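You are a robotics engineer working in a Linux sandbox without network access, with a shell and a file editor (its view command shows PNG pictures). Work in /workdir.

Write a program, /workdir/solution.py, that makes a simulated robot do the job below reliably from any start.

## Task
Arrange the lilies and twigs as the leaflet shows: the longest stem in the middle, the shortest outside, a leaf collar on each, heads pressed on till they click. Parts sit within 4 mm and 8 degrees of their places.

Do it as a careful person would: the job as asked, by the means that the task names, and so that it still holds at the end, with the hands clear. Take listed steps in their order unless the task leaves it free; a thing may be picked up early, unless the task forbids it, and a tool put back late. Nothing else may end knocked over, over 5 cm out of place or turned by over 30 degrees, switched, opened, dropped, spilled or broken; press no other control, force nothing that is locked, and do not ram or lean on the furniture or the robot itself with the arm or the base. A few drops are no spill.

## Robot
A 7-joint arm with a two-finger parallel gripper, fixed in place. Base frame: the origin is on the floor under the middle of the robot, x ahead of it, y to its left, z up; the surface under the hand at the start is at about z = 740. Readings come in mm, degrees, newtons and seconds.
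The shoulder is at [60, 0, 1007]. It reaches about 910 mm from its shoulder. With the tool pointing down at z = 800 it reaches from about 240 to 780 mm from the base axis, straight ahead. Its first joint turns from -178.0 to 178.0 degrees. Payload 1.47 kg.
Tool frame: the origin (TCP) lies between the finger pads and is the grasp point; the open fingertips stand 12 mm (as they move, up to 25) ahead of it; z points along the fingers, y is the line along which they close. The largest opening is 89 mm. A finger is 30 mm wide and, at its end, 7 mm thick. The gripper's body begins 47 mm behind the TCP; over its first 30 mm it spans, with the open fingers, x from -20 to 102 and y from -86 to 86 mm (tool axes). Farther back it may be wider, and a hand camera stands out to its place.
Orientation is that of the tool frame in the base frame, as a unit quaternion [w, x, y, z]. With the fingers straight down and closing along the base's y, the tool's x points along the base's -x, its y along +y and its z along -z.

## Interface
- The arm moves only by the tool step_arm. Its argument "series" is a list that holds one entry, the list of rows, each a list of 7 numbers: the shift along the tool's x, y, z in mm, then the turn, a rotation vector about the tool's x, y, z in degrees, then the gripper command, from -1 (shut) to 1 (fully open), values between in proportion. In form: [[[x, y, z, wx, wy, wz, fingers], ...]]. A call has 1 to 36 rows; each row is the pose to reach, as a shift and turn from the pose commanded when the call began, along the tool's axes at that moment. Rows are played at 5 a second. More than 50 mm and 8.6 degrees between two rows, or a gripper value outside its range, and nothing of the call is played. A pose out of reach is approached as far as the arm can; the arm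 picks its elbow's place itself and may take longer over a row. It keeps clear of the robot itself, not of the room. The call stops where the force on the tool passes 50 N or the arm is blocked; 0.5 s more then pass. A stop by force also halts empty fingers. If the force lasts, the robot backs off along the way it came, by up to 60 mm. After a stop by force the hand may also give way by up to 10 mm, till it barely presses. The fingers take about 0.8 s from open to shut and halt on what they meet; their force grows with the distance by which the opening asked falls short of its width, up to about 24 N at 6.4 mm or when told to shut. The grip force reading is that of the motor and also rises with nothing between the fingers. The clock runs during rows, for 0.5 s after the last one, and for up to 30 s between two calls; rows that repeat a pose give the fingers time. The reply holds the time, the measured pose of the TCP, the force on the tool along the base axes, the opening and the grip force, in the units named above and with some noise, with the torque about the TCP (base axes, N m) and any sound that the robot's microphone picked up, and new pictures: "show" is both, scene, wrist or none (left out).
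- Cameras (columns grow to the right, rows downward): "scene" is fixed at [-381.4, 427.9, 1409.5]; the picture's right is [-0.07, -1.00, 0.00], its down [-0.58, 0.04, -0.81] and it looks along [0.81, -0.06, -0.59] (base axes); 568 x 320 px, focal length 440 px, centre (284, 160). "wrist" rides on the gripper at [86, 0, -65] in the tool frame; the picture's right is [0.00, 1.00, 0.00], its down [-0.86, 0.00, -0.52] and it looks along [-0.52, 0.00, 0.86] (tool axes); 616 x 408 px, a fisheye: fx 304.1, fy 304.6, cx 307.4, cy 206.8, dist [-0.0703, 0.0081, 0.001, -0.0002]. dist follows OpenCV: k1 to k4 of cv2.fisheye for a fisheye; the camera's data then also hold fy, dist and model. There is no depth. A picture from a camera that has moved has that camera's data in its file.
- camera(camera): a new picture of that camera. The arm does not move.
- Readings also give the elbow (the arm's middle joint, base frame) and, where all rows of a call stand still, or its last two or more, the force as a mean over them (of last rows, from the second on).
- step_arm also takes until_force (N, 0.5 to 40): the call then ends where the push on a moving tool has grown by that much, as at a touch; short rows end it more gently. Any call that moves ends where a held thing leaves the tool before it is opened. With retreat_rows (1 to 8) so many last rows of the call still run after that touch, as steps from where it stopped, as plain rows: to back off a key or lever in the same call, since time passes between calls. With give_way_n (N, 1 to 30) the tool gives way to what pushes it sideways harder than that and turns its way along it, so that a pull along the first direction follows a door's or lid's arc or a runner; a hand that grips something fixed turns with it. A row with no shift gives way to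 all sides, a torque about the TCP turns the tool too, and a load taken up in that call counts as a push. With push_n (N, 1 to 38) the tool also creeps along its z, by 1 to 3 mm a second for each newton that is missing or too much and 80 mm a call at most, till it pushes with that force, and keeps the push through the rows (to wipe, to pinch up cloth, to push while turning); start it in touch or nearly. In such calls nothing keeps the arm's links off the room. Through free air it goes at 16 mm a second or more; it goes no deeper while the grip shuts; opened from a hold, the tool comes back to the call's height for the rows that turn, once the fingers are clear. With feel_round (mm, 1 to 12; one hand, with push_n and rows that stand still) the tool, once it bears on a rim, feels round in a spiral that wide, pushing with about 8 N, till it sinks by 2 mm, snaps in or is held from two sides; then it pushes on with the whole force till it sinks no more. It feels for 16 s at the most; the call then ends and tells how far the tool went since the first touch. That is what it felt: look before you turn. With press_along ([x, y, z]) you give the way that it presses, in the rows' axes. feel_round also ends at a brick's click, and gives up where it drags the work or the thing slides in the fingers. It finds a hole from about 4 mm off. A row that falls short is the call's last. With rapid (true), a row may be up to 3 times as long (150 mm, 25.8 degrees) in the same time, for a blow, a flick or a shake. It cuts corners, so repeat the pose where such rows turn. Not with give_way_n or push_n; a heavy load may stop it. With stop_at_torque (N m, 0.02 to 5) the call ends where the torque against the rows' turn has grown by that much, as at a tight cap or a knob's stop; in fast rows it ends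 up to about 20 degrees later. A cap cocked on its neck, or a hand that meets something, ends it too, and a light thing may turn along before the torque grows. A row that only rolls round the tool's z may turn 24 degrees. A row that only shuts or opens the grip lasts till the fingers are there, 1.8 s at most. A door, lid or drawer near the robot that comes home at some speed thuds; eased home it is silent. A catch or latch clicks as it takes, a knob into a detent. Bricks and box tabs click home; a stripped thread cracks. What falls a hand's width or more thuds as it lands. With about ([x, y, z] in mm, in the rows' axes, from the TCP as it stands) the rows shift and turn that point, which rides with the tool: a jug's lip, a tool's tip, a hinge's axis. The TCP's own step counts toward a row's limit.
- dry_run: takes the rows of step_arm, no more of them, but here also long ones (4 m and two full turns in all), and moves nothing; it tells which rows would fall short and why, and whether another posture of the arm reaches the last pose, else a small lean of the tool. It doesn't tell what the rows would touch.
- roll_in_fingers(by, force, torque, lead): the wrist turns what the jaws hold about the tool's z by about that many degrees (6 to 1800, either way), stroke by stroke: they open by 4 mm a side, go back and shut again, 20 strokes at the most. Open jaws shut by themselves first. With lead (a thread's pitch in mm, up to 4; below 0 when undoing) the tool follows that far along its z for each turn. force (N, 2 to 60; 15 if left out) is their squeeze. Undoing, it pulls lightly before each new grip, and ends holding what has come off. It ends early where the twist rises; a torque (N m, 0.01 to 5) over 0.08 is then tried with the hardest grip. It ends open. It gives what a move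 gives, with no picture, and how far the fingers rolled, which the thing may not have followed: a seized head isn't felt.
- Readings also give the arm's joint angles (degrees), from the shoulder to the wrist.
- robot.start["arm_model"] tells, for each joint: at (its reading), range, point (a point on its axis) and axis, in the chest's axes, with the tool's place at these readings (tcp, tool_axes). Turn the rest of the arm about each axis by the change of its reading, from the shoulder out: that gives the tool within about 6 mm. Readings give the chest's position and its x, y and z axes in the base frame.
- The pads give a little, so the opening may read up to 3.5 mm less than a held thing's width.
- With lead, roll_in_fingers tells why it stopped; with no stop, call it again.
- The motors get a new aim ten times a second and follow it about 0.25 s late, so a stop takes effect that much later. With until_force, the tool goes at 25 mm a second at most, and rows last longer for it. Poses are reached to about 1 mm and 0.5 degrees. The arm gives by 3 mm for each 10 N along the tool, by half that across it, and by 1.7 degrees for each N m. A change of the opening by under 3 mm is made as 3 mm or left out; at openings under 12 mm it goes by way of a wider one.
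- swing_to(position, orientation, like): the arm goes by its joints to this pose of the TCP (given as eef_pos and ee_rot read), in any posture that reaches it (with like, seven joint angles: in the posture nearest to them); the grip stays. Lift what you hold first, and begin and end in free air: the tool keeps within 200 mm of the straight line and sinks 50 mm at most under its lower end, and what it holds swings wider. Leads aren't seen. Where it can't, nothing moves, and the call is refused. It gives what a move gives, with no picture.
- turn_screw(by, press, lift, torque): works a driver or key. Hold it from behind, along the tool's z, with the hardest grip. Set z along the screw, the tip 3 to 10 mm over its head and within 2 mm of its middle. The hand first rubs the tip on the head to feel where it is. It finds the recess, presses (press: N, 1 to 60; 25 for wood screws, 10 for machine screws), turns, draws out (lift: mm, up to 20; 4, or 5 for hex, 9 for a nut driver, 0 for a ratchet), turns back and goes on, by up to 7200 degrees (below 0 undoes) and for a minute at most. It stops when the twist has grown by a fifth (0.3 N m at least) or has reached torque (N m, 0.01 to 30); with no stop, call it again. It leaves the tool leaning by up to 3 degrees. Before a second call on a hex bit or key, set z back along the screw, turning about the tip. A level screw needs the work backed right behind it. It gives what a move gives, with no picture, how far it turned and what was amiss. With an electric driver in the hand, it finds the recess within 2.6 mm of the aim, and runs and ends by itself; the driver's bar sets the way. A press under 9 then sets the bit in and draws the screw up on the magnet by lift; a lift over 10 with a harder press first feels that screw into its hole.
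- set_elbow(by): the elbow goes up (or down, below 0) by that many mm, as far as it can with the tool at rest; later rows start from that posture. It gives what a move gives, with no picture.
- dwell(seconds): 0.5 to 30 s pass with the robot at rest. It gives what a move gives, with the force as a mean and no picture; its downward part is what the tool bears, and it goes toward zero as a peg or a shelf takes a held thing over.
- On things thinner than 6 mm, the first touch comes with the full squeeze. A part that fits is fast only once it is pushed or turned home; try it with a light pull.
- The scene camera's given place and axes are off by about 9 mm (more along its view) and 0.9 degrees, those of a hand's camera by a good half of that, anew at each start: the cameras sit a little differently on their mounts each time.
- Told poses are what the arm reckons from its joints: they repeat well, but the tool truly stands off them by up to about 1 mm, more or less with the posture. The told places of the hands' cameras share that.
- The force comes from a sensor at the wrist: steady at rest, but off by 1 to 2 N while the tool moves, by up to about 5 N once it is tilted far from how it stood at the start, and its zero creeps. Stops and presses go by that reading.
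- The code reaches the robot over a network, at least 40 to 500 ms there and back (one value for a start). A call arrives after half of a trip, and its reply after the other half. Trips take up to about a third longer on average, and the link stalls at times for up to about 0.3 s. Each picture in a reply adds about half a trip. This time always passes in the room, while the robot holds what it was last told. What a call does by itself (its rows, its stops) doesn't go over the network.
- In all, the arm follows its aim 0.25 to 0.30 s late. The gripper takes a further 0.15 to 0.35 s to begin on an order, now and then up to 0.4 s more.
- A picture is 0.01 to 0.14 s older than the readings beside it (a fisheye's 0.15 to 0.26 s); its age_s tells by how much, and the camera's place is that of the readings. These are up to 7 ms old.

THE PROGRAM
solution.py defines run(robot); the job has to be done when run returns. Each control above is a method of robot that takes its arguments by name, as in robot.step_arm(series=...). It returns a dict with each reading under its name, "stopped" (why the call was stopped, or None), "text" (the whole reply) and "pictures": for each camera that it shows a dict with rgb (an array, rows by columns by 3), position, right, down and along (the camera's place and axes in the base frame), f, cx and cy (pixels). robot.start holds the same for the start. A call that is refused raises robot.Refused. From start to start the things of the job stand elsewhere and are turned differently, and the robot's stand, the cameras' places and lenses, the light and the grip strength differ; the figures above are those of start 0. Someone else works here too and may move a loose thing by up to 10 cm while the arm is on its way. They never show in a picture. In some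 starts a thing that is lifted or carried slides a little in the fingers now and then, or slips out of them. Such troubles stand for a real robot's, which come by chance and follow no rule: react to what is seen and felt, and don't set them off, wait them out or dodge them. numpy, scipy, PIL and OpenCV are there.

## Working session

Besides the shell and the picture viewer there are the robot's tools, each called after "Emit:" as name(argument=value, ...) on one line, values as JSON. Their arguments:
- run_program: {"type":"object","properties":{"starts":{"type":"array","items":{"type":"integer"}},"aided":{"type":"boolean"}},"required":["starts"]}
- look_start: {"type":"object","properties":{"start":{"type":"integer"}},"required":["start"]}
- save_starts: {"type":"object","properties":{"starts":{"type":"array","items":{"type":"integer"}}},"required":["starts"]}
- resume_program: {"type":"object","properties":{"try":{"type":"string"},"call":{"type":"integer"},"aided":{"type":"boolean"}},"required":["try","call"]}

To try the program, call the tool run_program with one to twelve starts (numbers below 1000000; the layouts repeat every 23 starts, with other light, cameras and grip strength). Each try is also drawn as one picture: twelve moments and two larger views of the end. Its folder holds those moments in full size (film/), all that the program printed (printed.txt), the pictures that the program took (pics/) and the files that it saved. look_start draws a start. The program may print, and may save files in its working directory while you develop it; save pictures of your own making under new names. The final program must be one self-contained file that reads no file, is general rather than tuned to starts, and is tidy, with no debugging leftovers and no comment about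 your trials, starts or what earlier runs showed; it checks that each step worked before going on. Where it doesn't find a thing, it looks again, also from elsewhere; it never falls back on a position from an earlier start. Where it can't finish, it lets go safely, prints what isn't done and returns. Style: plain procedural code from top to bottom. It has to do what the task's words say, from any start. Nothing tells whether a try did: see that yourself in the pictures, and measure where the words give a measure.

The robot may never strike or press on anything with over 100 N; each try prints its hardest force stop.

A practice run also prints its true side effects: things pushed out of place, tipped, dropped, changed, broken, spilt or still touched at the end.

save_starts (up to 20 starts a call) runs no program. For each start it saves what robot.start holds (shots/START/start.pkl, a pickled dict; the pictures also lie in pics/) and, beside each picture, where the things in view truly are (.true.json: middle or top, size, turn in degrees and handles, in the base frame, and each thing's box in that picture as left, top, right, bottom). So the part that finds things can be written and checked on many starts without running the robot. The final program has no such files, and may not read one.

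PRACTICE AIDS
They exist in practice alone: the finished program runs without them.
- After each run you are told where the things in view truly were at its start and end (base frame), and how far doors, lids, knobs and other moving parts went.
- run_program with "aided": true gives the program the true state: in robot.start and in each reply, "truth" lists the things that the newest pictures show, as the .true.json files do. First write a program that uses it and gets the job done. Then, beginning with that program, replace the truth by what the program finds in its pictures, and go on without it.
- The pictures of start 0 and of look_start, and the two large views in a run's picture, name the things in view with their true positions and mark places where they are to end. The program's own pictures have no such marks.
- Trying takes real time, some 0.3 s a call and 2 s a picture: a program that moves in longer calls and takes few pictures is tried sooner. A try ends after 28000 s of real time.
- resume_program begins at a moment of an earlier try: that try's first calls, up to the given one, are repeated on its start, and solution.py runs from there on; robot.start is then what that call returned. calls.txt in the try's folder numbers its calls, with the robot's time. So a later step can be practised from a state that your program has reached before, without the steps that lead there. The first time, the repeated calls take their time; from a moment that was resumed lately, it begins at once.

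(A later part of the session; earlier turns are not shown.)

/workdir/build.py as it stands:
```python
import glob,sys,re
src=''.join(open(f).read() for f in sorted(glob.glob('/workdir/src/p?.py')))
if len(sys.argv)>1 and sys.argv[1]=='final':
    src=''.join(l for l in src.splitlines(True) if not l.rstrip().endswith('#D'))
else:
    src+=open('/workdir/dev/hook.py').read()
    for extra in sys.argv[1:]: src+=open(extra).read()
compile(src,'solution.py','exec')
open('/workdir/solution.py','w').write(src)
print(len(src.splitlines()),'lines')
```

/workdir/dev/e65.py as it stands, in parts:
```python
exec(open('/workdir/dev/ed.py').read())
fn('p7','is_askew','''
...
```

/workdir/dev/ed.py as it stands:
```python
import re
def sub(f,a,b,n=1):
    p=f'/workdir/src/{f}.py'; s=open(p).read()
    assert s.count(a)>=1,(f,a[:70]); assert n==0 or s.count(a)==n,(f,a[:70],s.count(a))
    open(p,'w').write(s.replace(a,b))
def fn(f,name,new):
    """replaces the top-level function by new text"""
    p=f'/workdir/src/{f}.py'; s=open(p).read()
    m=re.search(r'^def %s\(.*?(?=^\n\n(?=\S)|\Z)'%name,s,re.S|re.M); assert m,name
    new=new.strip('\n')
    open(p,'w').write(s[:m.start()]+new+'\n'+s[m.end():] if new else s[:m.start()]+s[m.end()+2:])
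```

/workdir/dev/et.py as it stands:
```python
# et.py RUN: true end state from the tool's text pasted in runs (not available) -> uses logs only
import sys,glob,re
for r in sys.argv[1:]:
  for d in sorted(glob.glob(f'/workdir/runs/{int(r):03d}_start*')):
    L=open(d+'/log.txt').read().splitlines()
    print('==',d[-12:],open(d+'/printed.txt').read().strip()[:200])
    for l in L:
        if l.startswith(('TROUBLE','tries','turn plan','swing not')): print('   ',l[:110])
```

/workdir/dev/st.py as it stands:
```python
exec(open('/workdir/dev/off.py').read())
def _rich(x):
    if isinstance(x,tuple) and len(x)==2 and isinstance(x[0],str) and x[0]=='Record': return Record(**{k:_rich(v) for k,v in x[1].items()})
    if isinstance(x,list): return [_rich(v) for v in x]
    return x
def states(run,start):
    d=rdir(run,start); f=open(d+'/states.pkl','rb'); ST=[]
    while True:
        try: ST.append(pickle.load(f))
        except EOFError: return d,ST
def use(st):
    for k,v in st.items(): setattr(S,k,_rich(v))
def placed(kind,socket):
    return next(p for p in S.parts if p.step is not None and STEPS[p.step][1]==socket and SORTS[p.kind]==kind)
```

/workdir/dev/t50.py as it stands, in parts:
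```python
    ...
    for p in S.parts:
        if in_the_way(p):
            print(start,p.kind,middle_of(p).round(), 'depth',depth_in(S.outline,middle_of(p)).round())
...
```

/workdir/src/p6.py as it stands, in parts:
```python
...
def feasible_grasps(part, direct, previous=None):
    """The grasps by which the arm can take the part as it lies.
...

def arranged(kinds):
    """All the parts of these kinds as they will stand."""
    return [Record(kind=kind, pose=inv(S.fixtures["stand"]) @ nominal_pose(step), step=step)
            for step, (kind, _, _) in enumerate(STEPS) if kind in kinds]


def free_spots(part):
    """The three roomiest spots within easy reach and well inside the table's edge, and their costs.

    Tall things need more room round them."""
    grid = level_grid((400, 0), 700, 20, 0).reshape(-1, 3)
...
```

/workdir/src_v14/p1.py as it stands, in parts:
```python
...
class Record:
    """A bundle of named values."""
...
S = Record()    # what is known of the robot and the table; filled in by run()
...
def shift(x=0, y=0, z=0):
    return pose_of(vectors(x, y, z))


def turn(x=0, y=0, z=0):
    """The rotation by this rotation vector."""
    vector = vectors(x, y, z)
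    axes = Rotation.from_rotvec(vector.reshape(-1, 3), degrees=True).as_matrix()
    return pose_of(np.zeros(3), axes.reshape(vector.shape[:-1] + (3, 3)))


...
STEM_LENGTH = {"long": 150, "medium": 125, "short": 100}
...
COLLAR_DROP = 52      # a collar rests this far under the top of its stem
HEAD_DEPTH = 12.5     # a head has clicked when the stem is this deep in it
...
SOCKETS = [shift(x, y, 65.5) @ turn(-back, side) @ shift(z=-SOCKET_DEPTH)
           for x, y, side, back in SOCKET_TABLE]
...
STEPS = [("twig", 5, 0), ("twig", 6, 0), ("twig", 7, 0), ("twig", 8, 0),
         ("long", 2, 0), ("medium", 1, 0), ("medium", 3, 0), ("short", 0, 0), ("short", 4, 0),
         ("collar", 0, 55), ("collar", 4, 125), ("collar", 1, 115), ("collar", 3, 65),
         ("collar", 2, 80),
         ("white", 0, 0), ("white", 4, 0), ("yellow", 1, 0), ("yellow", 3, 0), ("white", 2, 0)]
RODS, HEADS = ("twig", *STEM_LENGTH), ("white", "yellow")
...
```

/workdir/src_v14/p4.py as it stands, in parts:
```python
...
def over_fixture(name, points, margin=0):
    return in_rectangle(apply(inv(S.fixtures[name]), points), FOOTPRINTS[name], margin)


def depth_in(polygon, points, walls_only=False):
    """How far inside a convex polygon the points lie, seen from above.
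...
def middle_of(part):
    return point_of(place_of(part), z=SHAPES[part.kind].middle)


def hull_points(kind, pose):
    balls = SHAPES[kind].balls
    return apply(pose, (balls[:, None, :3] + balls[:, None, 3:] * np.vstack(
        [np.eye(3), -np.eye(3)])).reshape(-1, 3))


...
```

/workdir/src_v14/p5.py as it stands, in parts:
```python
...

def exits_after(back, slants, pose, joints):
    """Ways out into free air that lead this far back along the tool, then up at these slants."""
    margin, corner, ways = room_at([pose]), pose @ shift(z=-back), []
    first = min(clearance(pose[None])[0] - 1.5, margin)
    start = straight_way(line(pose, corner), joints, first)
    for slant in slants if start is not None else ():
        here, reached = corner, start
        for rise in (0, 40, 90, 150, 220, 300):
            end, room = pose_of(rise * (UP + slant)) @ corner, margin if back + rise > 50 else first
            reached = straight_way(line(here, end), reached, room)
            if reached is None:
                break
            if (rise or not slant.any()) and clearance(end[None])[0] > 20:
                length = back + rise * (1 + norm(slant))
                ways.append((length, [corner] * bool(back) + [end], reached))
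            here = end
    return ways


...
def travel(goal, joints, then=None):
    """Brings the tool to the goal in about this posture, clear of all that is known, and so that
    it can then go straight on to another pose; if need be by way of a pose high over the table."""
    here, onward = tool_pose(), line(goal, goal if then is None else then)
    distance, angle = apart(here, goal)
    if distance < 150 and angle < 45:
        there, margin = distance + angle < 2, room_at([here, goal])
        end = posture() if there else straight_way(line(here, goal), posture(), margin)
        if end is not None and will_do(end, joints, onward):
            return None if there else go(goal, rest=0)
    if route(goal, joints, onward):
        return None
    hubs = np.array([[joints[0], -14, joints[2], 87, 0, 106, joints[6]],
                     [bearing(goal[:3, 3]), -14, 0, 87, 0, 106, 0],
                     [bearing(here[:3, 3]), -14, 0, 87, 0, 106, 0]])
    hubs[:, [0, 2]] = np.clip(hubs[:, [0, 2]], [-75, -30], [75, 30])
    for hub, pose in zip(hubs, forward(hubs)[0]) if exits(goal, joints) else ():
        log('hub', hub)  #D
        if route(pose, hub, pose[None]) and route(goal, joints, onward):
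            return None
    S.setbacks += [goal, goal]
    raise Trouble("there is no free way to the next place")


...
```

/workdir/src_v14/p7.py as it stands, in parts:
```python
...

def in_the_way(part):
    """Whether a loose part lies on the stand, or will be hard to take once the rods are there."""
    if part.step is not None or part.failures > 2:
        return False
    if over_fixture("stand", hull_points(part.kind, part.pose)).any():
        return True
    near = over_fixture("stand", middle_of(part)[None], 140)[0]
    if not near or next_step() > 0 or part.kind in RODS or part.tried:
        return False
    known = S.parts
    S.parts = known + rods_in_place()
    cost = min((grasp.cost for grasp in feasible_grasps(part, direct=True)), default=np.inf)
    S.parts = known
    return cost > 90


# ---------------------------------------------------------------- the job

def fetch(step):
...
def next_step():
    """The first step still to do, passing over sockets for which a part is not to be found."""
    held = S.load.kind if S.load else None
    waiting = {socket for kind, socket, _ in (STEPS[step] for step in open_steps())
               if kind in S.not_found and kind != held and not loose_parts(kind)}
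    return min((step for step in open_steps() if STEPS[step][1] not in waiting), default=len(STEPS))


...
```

```bash
cd /workdir; python - <<'E'
exec(open('/workdir/dev/ed.py').read())
fn('p6','arranged','''def arranged(kinds):
    """All the parts of these kinds, about as they will stand."""
    tops = {socket: STEM_LENGTH[kind] for kind, socket, _ in STEPS if kind in STEM_LENGTH}
    parts = []
    for step, (kind, socket, direction) in enumerate(STEPS):
        rise = 0 if kind in RODS else tops[socket] - (HEAD_DEPTH if kind in HEADS else COLLAR_DROP)
        pose = SOCKETS[socket] @ shift(z=rise) @ turn(z=direction)
        parts += [Record(kind=kind, pose=pose, step=step)] * (kind in kinds)
    return parts
''')
fn('p7','in_the_way','''def in_the_way(part):
    """Whether a loose part lies on the stand, or will be hard to take as the stand fills."""
    def effort(direct):
        return min((grasp.cost for grasp in feasible_grasps(part, direct)), default=np.inf)

    if part.step is not None or part.failures > 2:
        return False
    if over_fixture("stand", hull_points(part.kind, part.pose)).any():
        return True
    near = over_fixture("stand", middle_of(part)[None], 140)[0]
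    if not near or next_step() > 0 or part.kind in RODS or part.tried:
        return False
    known, now = S.parts, effort(direct=False)
    S.parts = known + arranged((*RODS, "collar", *HEADS * (part.kind in HEADS)))
    later = effort(direct=False)
    S.parts = known
    return later > max(80, now + 10)
''')
sub('p5','''                length = back + rise * (1 + norm(slant))
''','''                length = back + rise * (1 + norm(slant)) + edge_cost(end)
''')
sub('p5','''def exits_after(back''','''def edge_cost(pose):
    """The cost of carrying a part where it would fall off the table if it slipped."""
    wanted = 30 + 0.4 * (pose[2, 3] - S.table)
    return 5 * max(0, wanted - depth_in(S.outline, pose[:3, 3])) if S.load else 0


def exits_after(back''')
sub('p5','''    hubs[:, [0, 2]] = np.clip(hubs[:, [0, 2]], [-75, -30], [75, 30])
''','''    hubs[:, [0, 2]] = np.clip(hubs[:, [0, 2]], [-75, -30], [75, 30])
    if S.load:
        hubs = np.vstack([hubs + [0, 22, 0, -19, 0, -2, 0], hubs])
''')
E
python build.py; cat > dev/t51.py <<'E'
exec(open('/workdir/dev/st.py').read())
import sys,time,glob,re
seen=set()
for d in sorted(glob.glob('/workdir/runs/0*_start*'),reverse=True):
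    run,start=map(int,re.findall(r'(\d+)_start(\d+)',d)[0])
    if run not in (36,37,39,42,43,45) or start%23 in seen: continue
    seen.add(start%23)
    d,ST=states(run,start); use(ST[0])
    for p in list(S.parts):
        if p.kind in RODS or not over_fixture("stand", middle_of(p)[None], 140)[0]: continue
        known=S.parts; out=[]
        for rods in (0,1):
            S.parts=known+(arranged((*RODS, "collar", *HEADS * (p.kind in HEADS))) if rods else [])
            for direct in (True,False):
                out.append(min((g.cost for g in feasible_grasps(p,direct=direct)),default=np.inf))
        S.parts=known
        if out[2]>80: print(start%23,start,p.kind,middle_of(p).round()[:2],'now direct %.0f any %.0f | later direct %.0f any %.0f'%tuple(out), 'MOVE' if out[3]>max(80,out[1]+10) else '',flush=True)
E
python dev/t51.py 2>&1 | grep -v "^plan"
```

```text
2912 lines
9 216 yellow [ 280. -348.] now direct inf any 62 | later direct inf any 86 MOVE
7 214 yellow [ 634. -504.] now direct 121 any 90 | later direct 131 any 127 MOVE
7 214 white [ 511. -417.] now direct 56 any 51 | later direct inf any 61 
7 214 collar [ 425. -458.] now direct inf any 78 | later direct inf any 78 
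7 214 collar [ 636. -425.] now direct 63 any 63 | later direct inf any 134 MOVE
7 214 collar [ 326. -491.] now direct 108 any 79 | later direct 108 any 79 
6 213 white [578.  80.] now direct inf any 66 | later direct inf any 66 
6 213 collar [563. 424.] now direct 22 any 22 | later direct inf any inf MOVE
4 211 yellow [ 294. -269.] now direct inf any 64 | later direct inf any 116 MOVE
4 211 collar [ 326. -177.] now direct 46 any 46 | later direct 83 any 83 MOVE
4 211 collar [527. -86.] now direct 43 any 43 | later direct 117 any 89 MOVE
1 208 yellow [ 298. -162.] now direct 182 any 57 | later direct 182 any 58 
21 228 white [467. 503.] now direct 58 any 48 | later direct 91 any 66 
21 228 white [499. 318.] now direct 34 any 34 | later direct 132 any 63 
21 228 white [325. 298.] now direct inf any 91 | later direct inf any 158 MOVE
13 220 yellow [ 268. -267.] now direct 116 any 55 | later direct 120 any 55 
3 210 collar [594. 400.] now direct 33 any 33 | later direct inf any 96 MOVE
2 209 yellow [742. 266.] now direct inf any 48 | later direct inf any 59 
0 207 white [401. 132.] now direct inf any 57 | later direct inf any 84 MOVE
22 206 white [735. 347.] now direct inf any 58 | later direct inf any 58 
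20 204 collar [339.  -6.] now direct 69 any 69 | later direct 86 any 86 MOVE
20 204 collar [ 479. -198.] now direct inf any 78 | later direct inf any 78 
19 203 collar [676. -32.] now direct 20 any 20 | later direct inf any inf MOVE
18 202 white [454. 178.] now direct inf any 59 | later direct inf any 118 MOVE
18 202 collar [413. 185.] now direct inf any 77 | later direct inf any 130 MOVE
17 201 white [576. 420.] now direct 86 any 44 | later direct 94 any 58 
16 200 collar [481. 110.] now direct 152 any 77 | later direct 152 any 77 
15 199 white [ 590. -228.] now direct 23 any 23 | later direct 102 any 39 
```

```bash
cd /workdir; python - <<'E'
exec(open('/workdir/dev/ed.py').read())
sub('p7','''    later = effort(direct=False)
    S.parts = known
    return later > max(80, now + 10)
''','''    hard = effort(direct=True) > 90 and effort(direct=False) > max(75, now + 10)
    S.parts = known
    return hard
''')
E
python build.py; python dev/lint.py | grep -v "unused local"; awk 'length>100 && !/#D/' src/*.py; sed -n '/^def let_go_safely/,$p' src/p7.py | grep -v '#D'; sed -n '/^def advance/,/^def let_go_safely/p' src/p7.py | grep -v '#D'
```

```text
2912 lines
unused ['DEFAULTS', 'log_grasps', 'run', 'stem_shape']
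def let_go_safely():
    """Puts down whatever is still held and takes the hand up out of the way."""
    for action in (set_aside, put_down_here):
        if S.load:
            with suppress(Trouble, S.robot.Refused):
                back_away()
                action()
    with suppress(Trouble, S.robot.Refused):
        if clearance(tool_pose()[None])[0] < 40:
            look_around(point_of(S.fixtures["stand"], z=120), 400)


def put_down_here():
    feel_toward(shift(z=S.table - tool_pose()[2, 3]) @ tool_pose(), 4, 8)
    let_go(Record(way=UP, along_tool=True))


def report():
    for kind, socket, _ in (STEPS[step] for step in open_steps()):
        print(f"Not done: the {NAMES[kind]} at socket {socket + 1}.")
    for part in askew_parts():
        print(f"Not done: the {NAMES[part.kind]} at socket {STEPS[part.step][1] + 1} sits askew.")
    if not open_steps() and not askew_parts():
        print("All twigs, stems, collars and heads are in place.")


def begin(robot):
    S.robot, S.load, S.clicked, S.alarmed = robot, None, False, False
    note(robot.start)
    S.order, S.arm = FULL_GAP, arm_model(robot.start)
    S.camera, S.mount = inv(tool_pose()) @ told_eye(robot.start["pictures"]["wrist"]), np.eye(4)
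    S.table, S.fixtures, S.parts, S.last_seen, S.setbacks = 740, {}, [], [], []
    S.floor, S.outline, S.holes = S.table + 280, np.zeros((0, 2)), np.zeros((0, 4, 4))
    S.offsets, S.not_found = dict(FIRST_OFFSETS), set()


def run(robot):
    begin(robot)
    try:
        first_survey()
        work()
    except (Trouble, robot.Refused) as trouble:
        print(f"Giving up: {trouble}.")
    if "stand" in S.fixtures:
        let_go_safely()
    report()
def advance(step):
    """Does the next thing that the job calls for; tells whether all is done."""
    if S.alarmed:
        inspect()
    if S.load and not (S.load.direct and S.load.failures < 3 and step < len(STEPS)
                       and S.load.kind == STEPS[step][0]):
        return set_aside()
    if not S.load:
        search_last_seen()
        for part in askew_parts():
            if part.failures < MOST_TURNS:
                return straighten(part)
        for part in filter(in_the_way, S.parts[:]):
            if move_aside(part):
                return False
        if step == len(STEPS):
            inspect()
            return all(part.failures >= MOST_TURNS for part in askew_parts())
        fetch(step)
    if S.load:
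        put(step)
    return False


def work():
    """Goes through the leaflet's steps, beginning a step again whenever it does not work out."""
    tries, setback = np.zeros(len(STEPS) + 1, int), None
    while tries[step := next_step()] < 25:
        tries[step] += 1
        try:
            if setback:
                setback = None
                back_away()
            if advance(step):
                return
        except (Trouble, S.robot.Refused, ValueError) as trouble:
            setback = trouble
            if S.load:
                S.load.failures += 1
                S.setbacks += [] if S.load.hover is None else [S.load.hover]
    raise Trouble(setback or "a step took too many tries")


def let_go_safely():
```

Emit:
run_program(starts=[230,236,237,246,248,252])

```text
start 230: the program ran to its end; ended at 1660 s after 591 calls; force stops 0; side effects: none; picture: runs/046_start230/film.png
truly, at the start (base frame, mm): wooden flower stand middle [419.0, 328.0, 773.0], turned -60.0 degrees; short green stem middle [129.0, 522.0, 796.0], turned -39.0 degrees; green leaf collar middle [335.0, 141.0, 755.0], turned -64.0 degrees; medium green stem middle [167.0, 569.0, 808.0], turned -39.0 degrees; green leaf collar middle [280.0, 215.0, 755.0], turned -155.0 degrees; long green stem middle [213.0, 531.0, 821.0], turned -39.0 degrees; green leaf collar middle [739.0, 92.0, 767.0], turned -59.0 degrees; medium green stem middle [222.0, 446.0, 808.0], turned -39.0 degrees; green leaf collar middle [546.0, 417.0, 755.0], turned 83.0 degrees; short green stem middle [175.0, 484.0, 796.0], turned -39.0 degrees; green leaf collar middle [654.0, 221.0, 767.0], turned 67.0 degrees; brown willow twig middle [228.0, 617.0, 852.0], turned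 -39.0 degrees; brown willow twig middle [298.0, 560.0, 852.0], turned -39.0 degrees; brown willow twig middle [279.0, 678.0, 852.0], turned -39.0 degrees; brown willow twig middle [348.0, 621.0, 852.0], turned -39.0 degrees; white lily head middle [402.0, 131.0, 755.0], turned -73.0 degrees
truly, at the end (base frame, mm): wooden flower stand middle [419.0, 328.0, 773.0], turned -60.0 degrees; short green stem middle [470.0, 196.0, 827.0], turned -94.0 degrees; green leaf collar middle [400.0, 315.0, 891.0], turned -161.0 degrees; medium green stem middle [364.0, 379.0, 840.0], turned -86.0 degrees; green leaf collar middle [362.0, 382.0, 866.0], turned 54.0 degrees; long green stem middle [400.0, 316.0, 853.0], turned -84.0 degrees; green leaf collar middle [329.0, 440.0, 840.0], turned 177.0 degrees; medium green stem middle [435.0, 254.0, 840.0], turned -90.0 degrees; green leaf collar middle [437.0, 251.0, 866.0], turned -179.0 degrees; green leaf collar middle [471.0, 193.0, 840.0], turned -116.0 degrees; brown willow twig middle [437.0, 385.0, 883.0], turned 16.0 degrees; brown willow twig middle [399.0, 451.0, 882.0], turned -41.0 degrees; brown willow twig middle [516.0, 248.0, 882.0], turned -133.0 degrees; brown willow twig middle [478.0, 317.0, 883.0], turned -15.0 degrees; white lily head middle [323.0, 449.0, 895.0], turned -122.0 degrees; yellow lily head middle [440.0, 244.0, 921.0], turned -59.0 degrees
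All twigs, stems, collars and heads are in place.

start 236: the program ran to its end; ended at 8619 s after 3237 calls; force stops 0; side effects: none; picture: runs/046_start236/film.png
truly, at the start (base frame, mm): wooden flower stand middle [445.0, 390.0, 773.0], turned -41.0 degrees; short green stem middle [86.0, 549.0, 796.0], turned -54.0 degrees; green leaf collar middle [308.0, 327.0, 755.0], turned 114.0 degrees; medium green stem middle [134.0, 585.0, 808.0], turned -54.0 degrees; green leaf collar middle [537.0, 181.0, 767.0], turned -148.0 degrees; long green stem middle [169.0, 536.0, 821.0], turned -54.0 degrees; green leaf collar middle [562.0, 425.0, 755.0], turned 143.0 degrees; medium green stem middle [157.0, 453.0, 808.0], turned -54.0 degrees; green leaf collar middle [414.0, 143.0, 755.0], turned 2.0 degrees; short green stem middle [121.0, 501.0, 796.0], turned -54.0 degrees; green leaf collar middle [802.0, 278.0, 755.0], turned -151.0 degrees; brown willow twig middle [205.0, 616.0, 852.0], turned -54.0 degrees; brown willow twig middle [259.0, 544.0, 852.0], turned -54.0 degrees; brown willow twig middle [269.0, 663.0, 852.0], turned -54.0 degrees; brown willow twig middle [323.0, 591.0, 852.0], turned -54.0 degrees; white lily head middle [579.0, 81.0, 767.0], turned 44.0 degrees
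truly, at the end (base frame, mm): wooden flower stand middle [445.0, 390.0, 773.0], turned -41.0 degrees; short green stem middle [325.0, 464.0, 827.0], turned -70.0 degrees; green leaf collar middle [373.0, 423.0, 866.0], turned -107.0 degrees; medium green stem middle [484.0, 326.0, 840.0], turned -75.0 degrees; green leaf collar middle [429.0, 373.0, 891.0], turned -141.0 degrees; long green stem middle [429.0, 373.0, 853.0], turned -79.0 degrees; green leaf collar middle [322.0, 466.0, 840.0], turned 11.0 degrees; medium green stem middle [376.0, 420.0, 840.0], turned -80.0 degrees; green leaf collar middle [537.0, 280.0, 840.0], turned -94.0 degrees; green leaf collar middle [487.0, 323.0, 866.0], turned -152.0 degrees; brown willow twig middle [442.0, 451.0, 883.0], turned -30.0 degrees; brown willow twig middle [124.0, 499.0, 852.0], turned -71.0 degrees; brown willow twig middle [504.0, 396.0, 883.0], turned 133.0 degrees; white lily head middle [393.0, 459.0, 791.0], turned -34.0 degrees; yellow lily head middle [492.0, 318.0, 921.0], turned -159.0 degrees; white lily head middle [313.0, 474.0, 895.0], turned -162.0 degrees
Giving up: a step took too many tries.
Not done: the twig at socket 6.
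Not done: the white head at socket 3.

start 237: the program ran to its end; ended at 2659 s after 1037 calls; force stops 0; side effects: none; picture: runs/046_start237/film.png
truly, at the start (base frame, mm): wooden flower stand middle [484.0, -197.0, 773.0], turned -91.0 degrees; short green stem middle [442.0, 217.0, 796.0], turned -111.0 degrees; green leaf collar middle [379.0, -356.0, 755.0], turned -57.0 degrees; medium green stem middle [498.0, 195.0, 808.0], turned -111.0 degrees; green leaf collar middle [344.0, -293.0, 755.0], turned -1.0 degrees; long green stem middle [476.0, 139.0, 821.0], turned -111.0 degrees; green leaf collar middle [425.0, -459.0, 767.0], turned 171.0 degrees; medium green stem middle [398.0, 105.0, 808.0], turned -111.0 degrees; green leaf collar middle [326.0, -491.0, 755.0], turned -43.0 degrees; short green stem middle [420.0, 161.0, 796.0], turned -111.0 degrees; green leaf collar middle [636.0, -426.0, 755.0], turned -26.0 degrees; brown willow twig middle [563.0, 151.0, 852.0], turned -111.0 degrees; brown willow twig middle [530.0, 67.0, 852.0], turned -111.0 degrees; brown willow twig middle [637.0, 122.0, 852.0], turned -111.0 degrees; brown willow twig middle [604.0, 39.0, 852.0], turned -111.0 degrees; white lily head middle [339.0, -692.0, 755.0], turned 1.0 degrees
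truly, at the end (base frame, mm): wooden flower stand middle [485.0, -197.0, 773.0], turned -91.0 degrees; green leaf collar middle [460.0, -339.0, 840.0], turned -145.0 degrees; green leaf collar middle [463.0, -122.0, 866.0], turned -155.0 degrees; long green stem middle [461.0, -197.0, 853.0], turned -126.0 degrees; green leaf collar middle [461.0, -198.0, 891.0], turned -11.0 degrees; medium green stem middle [461.0, -269.0, 840.0], turned 11.0 degrees; green leaf collar middle [461.0, -272.0, 866.0], turned -25.0 degrees; green leaf collar middle [464.0, -55.0, 840.0], turned 145.0 degrees; brown willow twig middle [529.0, -237.0, 883.0], turned 122.0 degrees; brown willow twig middle [530.0, -159.0, 883.0], turned -58.0 degrees; brown willow twig middle [526.0, -315.0, 882.0], turned -159.0 degrees; brown willow twig middle [530.0, -81.0, 882.0], turned -101.0 degrees; white lily head middle [464.0, -43.0, 895.0], turned -153.0 degrees; yellow lily head middle [464.0, -114.0, 921.0], turned 24.0 degrees; white lily head middle [461.0, -198.0, 947.0], turned -151.0 degrees; yellow lily head middle [463.0, -279.0, 921.0], turned 31.0 degrees
All twigs, stems, collars and heads are in place.

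start 246: the program ran to its end; ended at 1700 s after 641 calls; force stops 0; side effects: none; picture: runs/046_start246/film.png
truly, at the start (base frame, mm): wooden flower stand middle [421.0, 399.0, 773.0], turned 142.0 degrees; short green stem middle [104.0, 561.0, 796.0], turned -41.0 degrees; green leaf collar middle [480.0, 111.0, 755.0], turned -97.0 degrees; medium green stem middle [143.0, 607.0, 808.0], turned -41.0 degrees; green leaf collar middle [309.0, 199.0, 755.0], turned 108.0 degrees; long green stem middle [188.0, 567.0, 821.0], turned -41.0 degrees; green leaf collar middle [590.0, 154.0, 767.0], turned 116.0 degrees; medium green stem middle [194.0, 483.0, 808.0], turned -41.0 degrees; green leaf collar middle [355.0, 281.0, 755.0], turned 63.0 degrees; short green stem middle [149.0, 522.0, 796.0], turned -41.0 degrees; green leaf collar middle [614.0, 402.0, 755.0], turned 126.0 degrees; brown willow twig middle [206.0, 653.0, 852.0], turned -41.0 degrees; brown willow twig middle [274.0, 594.0, 852.0], turned -41.0 degrees; brown willow twig middle [258.0, 713.0, 852.0], turned -41.0 degrees; brown willow twig middle [326.0, 654.0, 852.0], turned -41.0 degrees; white lily head middle [583.0, -116.0, 754.0], turned 31.0 degrees
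truly, at the end (base frame, mm): wooden flower stand middle [421.0, 399.0, 773.0], turned 142.0 degrees; short green stem middle [326.0, 502.0, 827.0], turned -51.0 degrees; green leaf collar middle [435.0, 416.0, 891.0], turned 43.0 degrees; medium green stem middle [380.0, 461.0, 840.0], turned -27.0 degrees; green leaf collar middle [377.0, 464.0, 866.0], turned 29.0 degrees; green leaf collar middle [547.0, 328.0, 840.0], turned -162.0 degrees; medium green stem middle [492.0, 372.0, 840.0], turned -79.0 degrees; green leaf collar middle [324.0, 505.0, 840.0], turned 82.0 degrees; short green stem middle [544.0, 331.0, 827.0], turned -95.0 degrees; green leaf collar middle [495.0, 370.0, 866.0], turned -103.0 degrees; brown willow twig middle [425.0, 339.0, 883.0], turned -5.0 degrees; brown willow twig middle [486.0, 292.0, 882.0], turned -18.0 degrees; brown willow twig middle [302.0, 437.0, 882.0], turned 176.0 degrees; brown willow twig middle [362.0, 389.0, 883.0], turned 179.0 degrees; white lily head middle [434.0, 416.0, 947.0], turned 142.0 degrees; yellow lily head middle [372.0, 469.0, 921.0], turned -158.0 degrees
All twigs, stems, collars and heads are in place.

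start 248: the program ran to its end; ended at 1849 s after 671 calls; force stops 0; side effects: none; picture: runs/046_start248/film.png
truly, at the start (base frame, mm): wooden flower stand middle [447.0, 410.0, 773.0], turned 46.0 degrees; short green stem middle [69.0, 566.0, 796.0], turned -53.0 degrees; green leaf collar middle [412.0, 185.0, 755.0], turned 126.0 degrees; medium green stem middle [117.0, 602.0, 808.0], turned -53.0 degrees; green leaf collar middle [502.0, 100.0, 767.0], turned 23.0 degrees; long green stem middle [153.0, 554.0, 821.0], turned -53.0 degrees; green leaf collar middle [825.0, 171.0, 755.0], turned 92.0 degrees; medium green stem middle [142.0, 470.0, 808.0], turned -53.0 degrees; green leaf collar middle [794.0, 292.0, 755.0], turned 116.0 degrees; short green stem middle [105.0, 518.0, 796.0], turned -53.0 degrees; green leaf collar middle [692.0, 363.0, 755.0], turned 127.0 degrees; brown willow twig middle [188.0, 635.0, 852.0], turned -53.0 degrees; brown willow twig middle [242.0, 563.0, 852.0], turned -53.0 degrees; brown willow twig middle [251.0, 683.0, 852.0], turned -53.0 degrees; brown willow twig middle [306.0, 611.0, 852.0], turned -53.0 degrees; white lily head middle [454.0, 178.0, 755.0], turned -169.0 degrees
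truly, at the end (base frame, mm): wooden flower stand middle [447.0, 410.0, 773.0], turned 46.0 degrees; short green stem middle [367.0, 295.0, 827.0], turned -67.0 degrees; green leaf collar middle [365.0, 292.0, 840.0], turned 102.0 degrees; medium green stem middle [513.0, 445.0, 840.0], turned -157.0 degrees; green leaf collar middle [562.0, 497.0, 840.0], turned 168.0 degrees; long green stem middle [463.0, 395.0, 853.0], turned -156.0 degrees; green leaf collar middle [516.0, 448.0, 866.0], turned -70.0 degrees; medium green stem middle [414.0, 342.0, 840.0], turned -145.0 degrees; green leaf collar middle [411.0, 339.0, 866.0], turned -21.0 degrees; green leaf collar middle [464.0, 395.0, 891.0], turned -53.0 degrees; brown willow twig middle [334.0, 356.0, 882.0], turned 46.0 degrees; brown willow twig middle [387.0, 412.0, 883.0], turned 46.0 degrees; brown willow twig middle [497.0, 525.0, 882.0], turned -54.0 degrees; brown willow twig middle [443.0, 470.0, 883.0], turned 35.0 degrees; white lily head middle [356.0, 284.0, 895.0], turned 165.0 degrees; yellow lily head middle [521.0, 452.0, 921.0], turned 46.0 degrees
All twigs, stems, collars and heads are in place.

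start 252: the program ran to its end; ended at 1619 s after 581 calls; force stops 0; side effects: none; picture: runs/046_start252/film.png
truly, at the start (base frame, mm): wooden flower stand middle [414.0, 356.0, 773.0], turned -27.0 degrees; short green stem middle [47.0, 520.0, 796.0], turned -47.0 degrees; green leaf collar middle [684.0, -78.0, 755.0], turned -34.0 degrees; medium green stem middle [91.0, 560.0, 808.0], turned -47.0 degrees; green leaf collar middle [661.0, 347.0, 755.0], turned 153.0 degrees; long green stem middle [132.0, 516.0, 821.0], turned -47.0 degrees; green leaf collar middle [780.0, 115.0, 767.0], turned 145.0 degrees; medium green stem middle [128.0, 431.0, 808.0], turned -47.0 degrees; green leaf collar middle [392.0, 166.0, 755.0], turned -41.0 degrees; short green stem middle [88.0, 475.0, 796.0], turned -47.0 degrees; green leaf collar middle [562.0, 162.0, 767.0], turned 163.0 degrees; brown willow twig middle [159.0, 599.0, 852.0], turned -47.0 degrees; brown willow twig middle [220.0, 533.0, 852.0], turned -47.0 degrees; brown willow twig middle [217.0, 653.0, 852.0], turned -47.0 degrees; brown willow twig middle [278.0, 587.0, 852.0], turned -47.0 degrees; white lily head middle [729.0, 65.0, 766.0], turned 32.0 degrees
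truly, at the end (base frame, mm): wooden flower stand middle [414.0, 356.0, 773.0], turned -27.0 degrees; green leaf collar middle [277.0, 400.0, 840.0], turned -150.0 degrees; green leaf collar middle [405.0, 335.0, 891.0], turned -127.0 degrees; green leaf collar middle [336.0, 369.0, 866.0], turned -93.0 degrees; medium green stem middle [469.0, 304.0, 840.0], turned -60.0 degrees; green leaf collar middle [472.0, 303.0, 866.0], turned -142.0 degrees; green leaf collar middle [532.0, 272.0, 840.0], turned 96.0 degrees; brown willow twig middle [471.0, 378.0, 883.0], turned 7.0 degrees; brown willow twig middle [399.0, 414.0, 883.0], turned 23.0 degrees; brown willow twig middle [539.0, 343.0, 882.0], turned -16.0 degrees; brown willow twig middle [330.0, 448.0, 882.0], turned -40.0 degrees; white lily head middle [267.0, 405.0, 895.0], turned 39.0 degrees; yellow lily head middle [330.0, 372.0, 921.0], turned 152.0 degrees; white lily head middle [405.0, 336.0, 947.0], turned 30.0 degrees; yellow lily head middle [479.0, 301.0, 921.0], turned 93.0 degrees; white lily head middle [542.0, 267.0, 895.0], turned 33.0 degrees
All twigs, stems, collars and heads are in place.
```

```bash
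cd /workdir; python dev/et.py 46 | cut -c1-600; grep -n -E "TROUBLE|=== step" runs/046_start236/log.txt | cut -c1-100 | awk 'NR>=18' | head -60
```

```text
== 046_start230 All twigs, stems, collars and heads are in place.
    swing not free [ 49.4 -11.    8.4 111.5  -4.6  69.8   4.5] [ 52.8 -10.6   5.4 111.2  -5.   70.1   4.8]
    tries [2, 1, 1, 1, 1, 1, 1, 1, 1, 1, 1, 1, 1, 1, 1, 1, 1, 1, 2, 1]
== 046_start236 Giving up: a step took too many tries.
Not done: the twig at socket 6.
Not done: the white head at socket 3.
    TROUBLE the white head cannot be taken as it lies 
    TROUBLE the white head slipped out of the fingers 
    TROUBLE there was something between the fingers 
    TROUBLE there was something between the fingers 
    TROUBLE there was something between the fingers 
    TROUBLE there was something between the fingers 
    TROUBLE the white head has been moved 
    TROUBLE the white head has been moved 
    TROUBLE the white head has been moved 
    TROUBLE the arm did not get where it was sent 
    TROUBLE there is no free way to the next place 
    TROUBLE there is no free way to the next place 
    TROUBLE there is no free way to the next place 
    TROUBLE there is no free way to the next place 
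    TROUBLE list.remove(x): x not in list Traceback (most recent call last):
    TROUBLE the twig does not go in 
    TROUBLE the white head is not where it was 
    TROUBLE the white head has been moved 
    TROUBLE the white head has been moved 
    TROUBLE the white head has been moved 
    TROUBLE the white head is not where it was 
    TROUBLE the white head is not where it was 
    TROUBLE the white head is not where it was 
    TROUBLE the white head is not where it was 
    TROUBLE the twig does not go in 
    TROUBLE the twig does not go in 
    TROUBLE the twig does not go in 
    TROUBLE the twig slipped out of the fingers 
    TROUBLE the twig does not go in 
    TROUBLE the twig does not go in 
    TROUBLE the twig does not go in 
    TROUBLE no white head can be taken as it lies 
    TROUBLE the twig does not go in 
    TROUBLE the white head is not where it was 
    TROUBLE the white head is not where it was 
    TROUBLE the white head is not where it was 
    TROUBLE no white head can be taken as it lies 
    TROUBLE the twig slipped out of the fingers 
    turn plan -5.2 60 [ 61.5  56.  -35.    0.    0. ] cost 57+4
    turn plan -5.2 60 [ 61.5  56.  -35.    0.    0. ] cost 57+4
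    turn plan -5.2 60 [ 61.5  56.  -35.    0.    0. ] cost 49+4
    turn plan 5.5 60 [ 61.5  49.6 -45.    0.    0. ] cost 44+9
    turn plan 5.5 60 [ 61.5  49.6 -45.    0.    0. ] cost 44+9
    turn plan 5.5 60 [ 61.5  49.6 -45.    0.    0. ] cost 29+10
    swing not free [ 19.3  53.  -33.1  52.7  63.6 127.1  44. ] [ 19.3  53.  -33.1  52.9  63.6 127.1  44. ]
    swing not free [ 19.3  53.  -33.1  52.7  63.6 127.1  44. ] [ 19.3  53.  -33.1  52.9  63.6 127.1  44. ]
    swing not free [ 19.3  53.  -33.1  52.7  63.6 127.1  44. ] [ 19.3  53.  -33.1  52.9  63.6 127.1  44. ]
    TROUBLE the twig does not go in 
    TROUBLE the twig does not go in 
    TROUBLE the twig does not go in 
    TROUBLE the twig does not go in 
    TROUBLE the twig does not go in 
    TROUBLE the twig does not go in 
    TROUBLE the twig does not go in 
    TROUBLE the twig does not go in 
    TROUBLE the twig does not go in 
    TROUBLE the twig does not go in 
    TROUBLE the twig does not go in 
    TROUBLE the twig does not go in 
    TROUBLE the twig does not go in 
== 046_start237 All twigs, stems, collars and heads are in place.
    TROUBLE the twig slipped out of the fingers 
    TROUBLE the fingers did not close on the twig as planned 
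    swing not free [ 31.2  57.8 -88.6  54.9  25.7 106.7  84.4] [ 31.3  57.5 -88.1  54.9  25.2 106.7  84.6]
    TROUBLE the fingers did not close on the twig as planned 
    TROUBLE the twig cannot be taken as it lies 
    TROUBLE a medium stem is not in its place 
    TROUBLE the medium stem does not go in 
    turn plan 1.9 60 [ 61.5  49.6 -35.    0.    0. ] cost 50+4
    turn plan 1.9 60 [ 61.5  49.6 -35.    0.    0. ] cost 50+4
    turn plan 1.9 60 [ 61.5  49.6 -35.    0.    0. ] cost 37+4
    tries [3, 1, 2, 5, 1, 1, 4, 1, 1, 1, 1, 1, 1, 2, 1, 1, 1, 2, 2, 2]
== 046_start246 All twigs, stems, collars and heads are in place.
    TROUBLE the fingers did not close on the white head as planned 
    TROUBLE the white head cannot be taken as it lies 
    TROUBLE the fingers did not close on the white head as planned 
    TROUBLE the fingers did not close on the white head as planned 
    TROUBLE the fingers did not close on the white head as planned 
    tries [1, 1, 1, 1, 1, 1, 1, 1, 1, 1, 1, 1, 1, 1, 1, 2, 1, 2, 6, 1]
== 046_start248 All twigs, stems, collars and heads are in place.
    TROUBLE the leaf collar cannot be taken as it lies 
    tries [2, 1, 1, 1, 1, 1, 1, 1, 1, 1, 1, 4, 2, 2, 1, 1, 1, 1, 2, 1]
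== 046_start252 All twigs, stems, collars and heads are in place.
    TROUBLE the leaf collar cannot be taken as it lies 
    tries [1, 1, 1, 1, 1, 1, 1, 1, 1, 1, 1, 1, 1, 3, 1, 1, 1, 1, 2, 1]
294:=== step 14 [('white', 0, 0)] call 402 t 1124 real 934
315:=== step 15 [('white', 4, 0)] call 430 t 1196 real 988
325:=== step 15 [('white', 4, 0)] call 455 t 1269 real 1039
334:TROUBLE the white head slipped out of the fingers 
335:=== step 15 [('white', 4, 0)] call 467 t 1299 real 1054
339:TROUBLE there was something between the fingers 
340:=== step 15 [('white', 4, 0)] call 473 t 1312 real 1063
343:TROUBLE there was something between the fingers 
344:=== step 15 [('white', 4, 0)] call 476 t 1318 real 1067
347:TROUBLE there was something between the fingers 
348:=== step 15 [('white', 4, 0)] call 479 t 1324 real 1071
351:TROUBLE there was something between the fingers 
352:=== step 15 [('white', 4, 0)] call 482 t 1331 real 1075
356:TROUBLE the white head has been moved 
357:=== step 15 [('white', 4, 0)] call 487 t 1344 real 1086
363:TROUBLE the white head has been moved 
364:=== step 15 [('white', 4, 0)] call 493 t 1369 real 1105
369:TROUBLE the white head has been moved 
370:=== step 15 [('white', 4, 0)] call 499 t 1390 real 1119
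376:TROUBLE the arm did not get where it was sent 
377:=== step 15 [('white', 4, 0)] call 502 t 1407 real 1135
400:=== step 15 [('white', 4, 0)] call 531 t 1497 real 1202
421:=== step 16 [('yellow', 1, 0)] call 559 t 1569 real 1259
441:=== step 17 [('yellow', 3, 0)] call 587 t 1640 real 1311
457:=== step 18 [('white', 2, 0)] call 619 t 1734 real 1365
480:TROUBLE there is no free way to the next place 
481:=== step 0 [('twig', 5, 0)] call 651 t 1825 real 1417
488:=== step 0 [('twig', 5, 0)] call 666 t 1868 real 1444
496:TROUBLE there is no free way to the next place 
497:=== step 0 [('twig', 5, 0)] call 676 t 1889 real 1455
498:TROUBLE there is no free way to the next place 
499:=== step 0 [('twig', 5, 0)] call 677 t 1892 real 1458
500:TROUBLE there is no free way to the next place 
501:=== step 0 [('twig', 5, 0)] call 678 t 1896 real 1460
508:=== step 0 [('twig', 5, 0)] call 691 t 1926 real 1480
526:=== step 18 [('white', 2, 0)] call 718 t 1996 real 1522
598:TROUBLE list.remove(x): x not in list Traceback (most recent call last):
615:=== step 0 [('twig', 5, 0)] call 797 t 2260 real 1704
630:=== step 1 [('twig', 6, 0)] call 821 t 2330 real 1746
651:TROUBLE the twig does not go in 
652:=== step 1 [('twig', 6, 0)] call 859 t 2407 real 1804
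662:=== step 18 [('white', 2, 0)] call 872 t 2438 real 1829
671:TROUBLE the white head is not where it was 
672:=== step 18 [('white', 2, 0)] call 879 t 2464 real 1848
682:TROUBLE the white head has been moved 
683:=== step 18 [('white', 2, 0)] call 887 t 2493 real 1862
687:TROUBLE the white head has been moved 
688:=== step 18 [('white', 2, 0)] call 893 t 2511 real 1870
697:TROUBLE the white head has been moved 
698:=== step 18 [('white', 2, 0)] call 898 t 2525 real 1880
708:TROUBLE the white head is not where it was 
709:=== step 18 [('white', 2, 0)] call 909 t 2559 real 1900
717:TROUBLE the white head is not where it was 
718:=== step 18 [('white', 2, 0)] call 919 t 2587 real 1920
727:TROUBLE the white head is not where it was 
728:=== step 18 [('white', 2, 0)] call 930 t 2623 real 1944
740:TROUBLE the white head is not where it was 
741:=== step 18 [('white', 2, 0)] call 940 t 2655 real 1967
856:TROUBLE the twig does not go in 
857:=== step 0 [('twig', 5, 0)] call 1054 t 3048 real 2296
```

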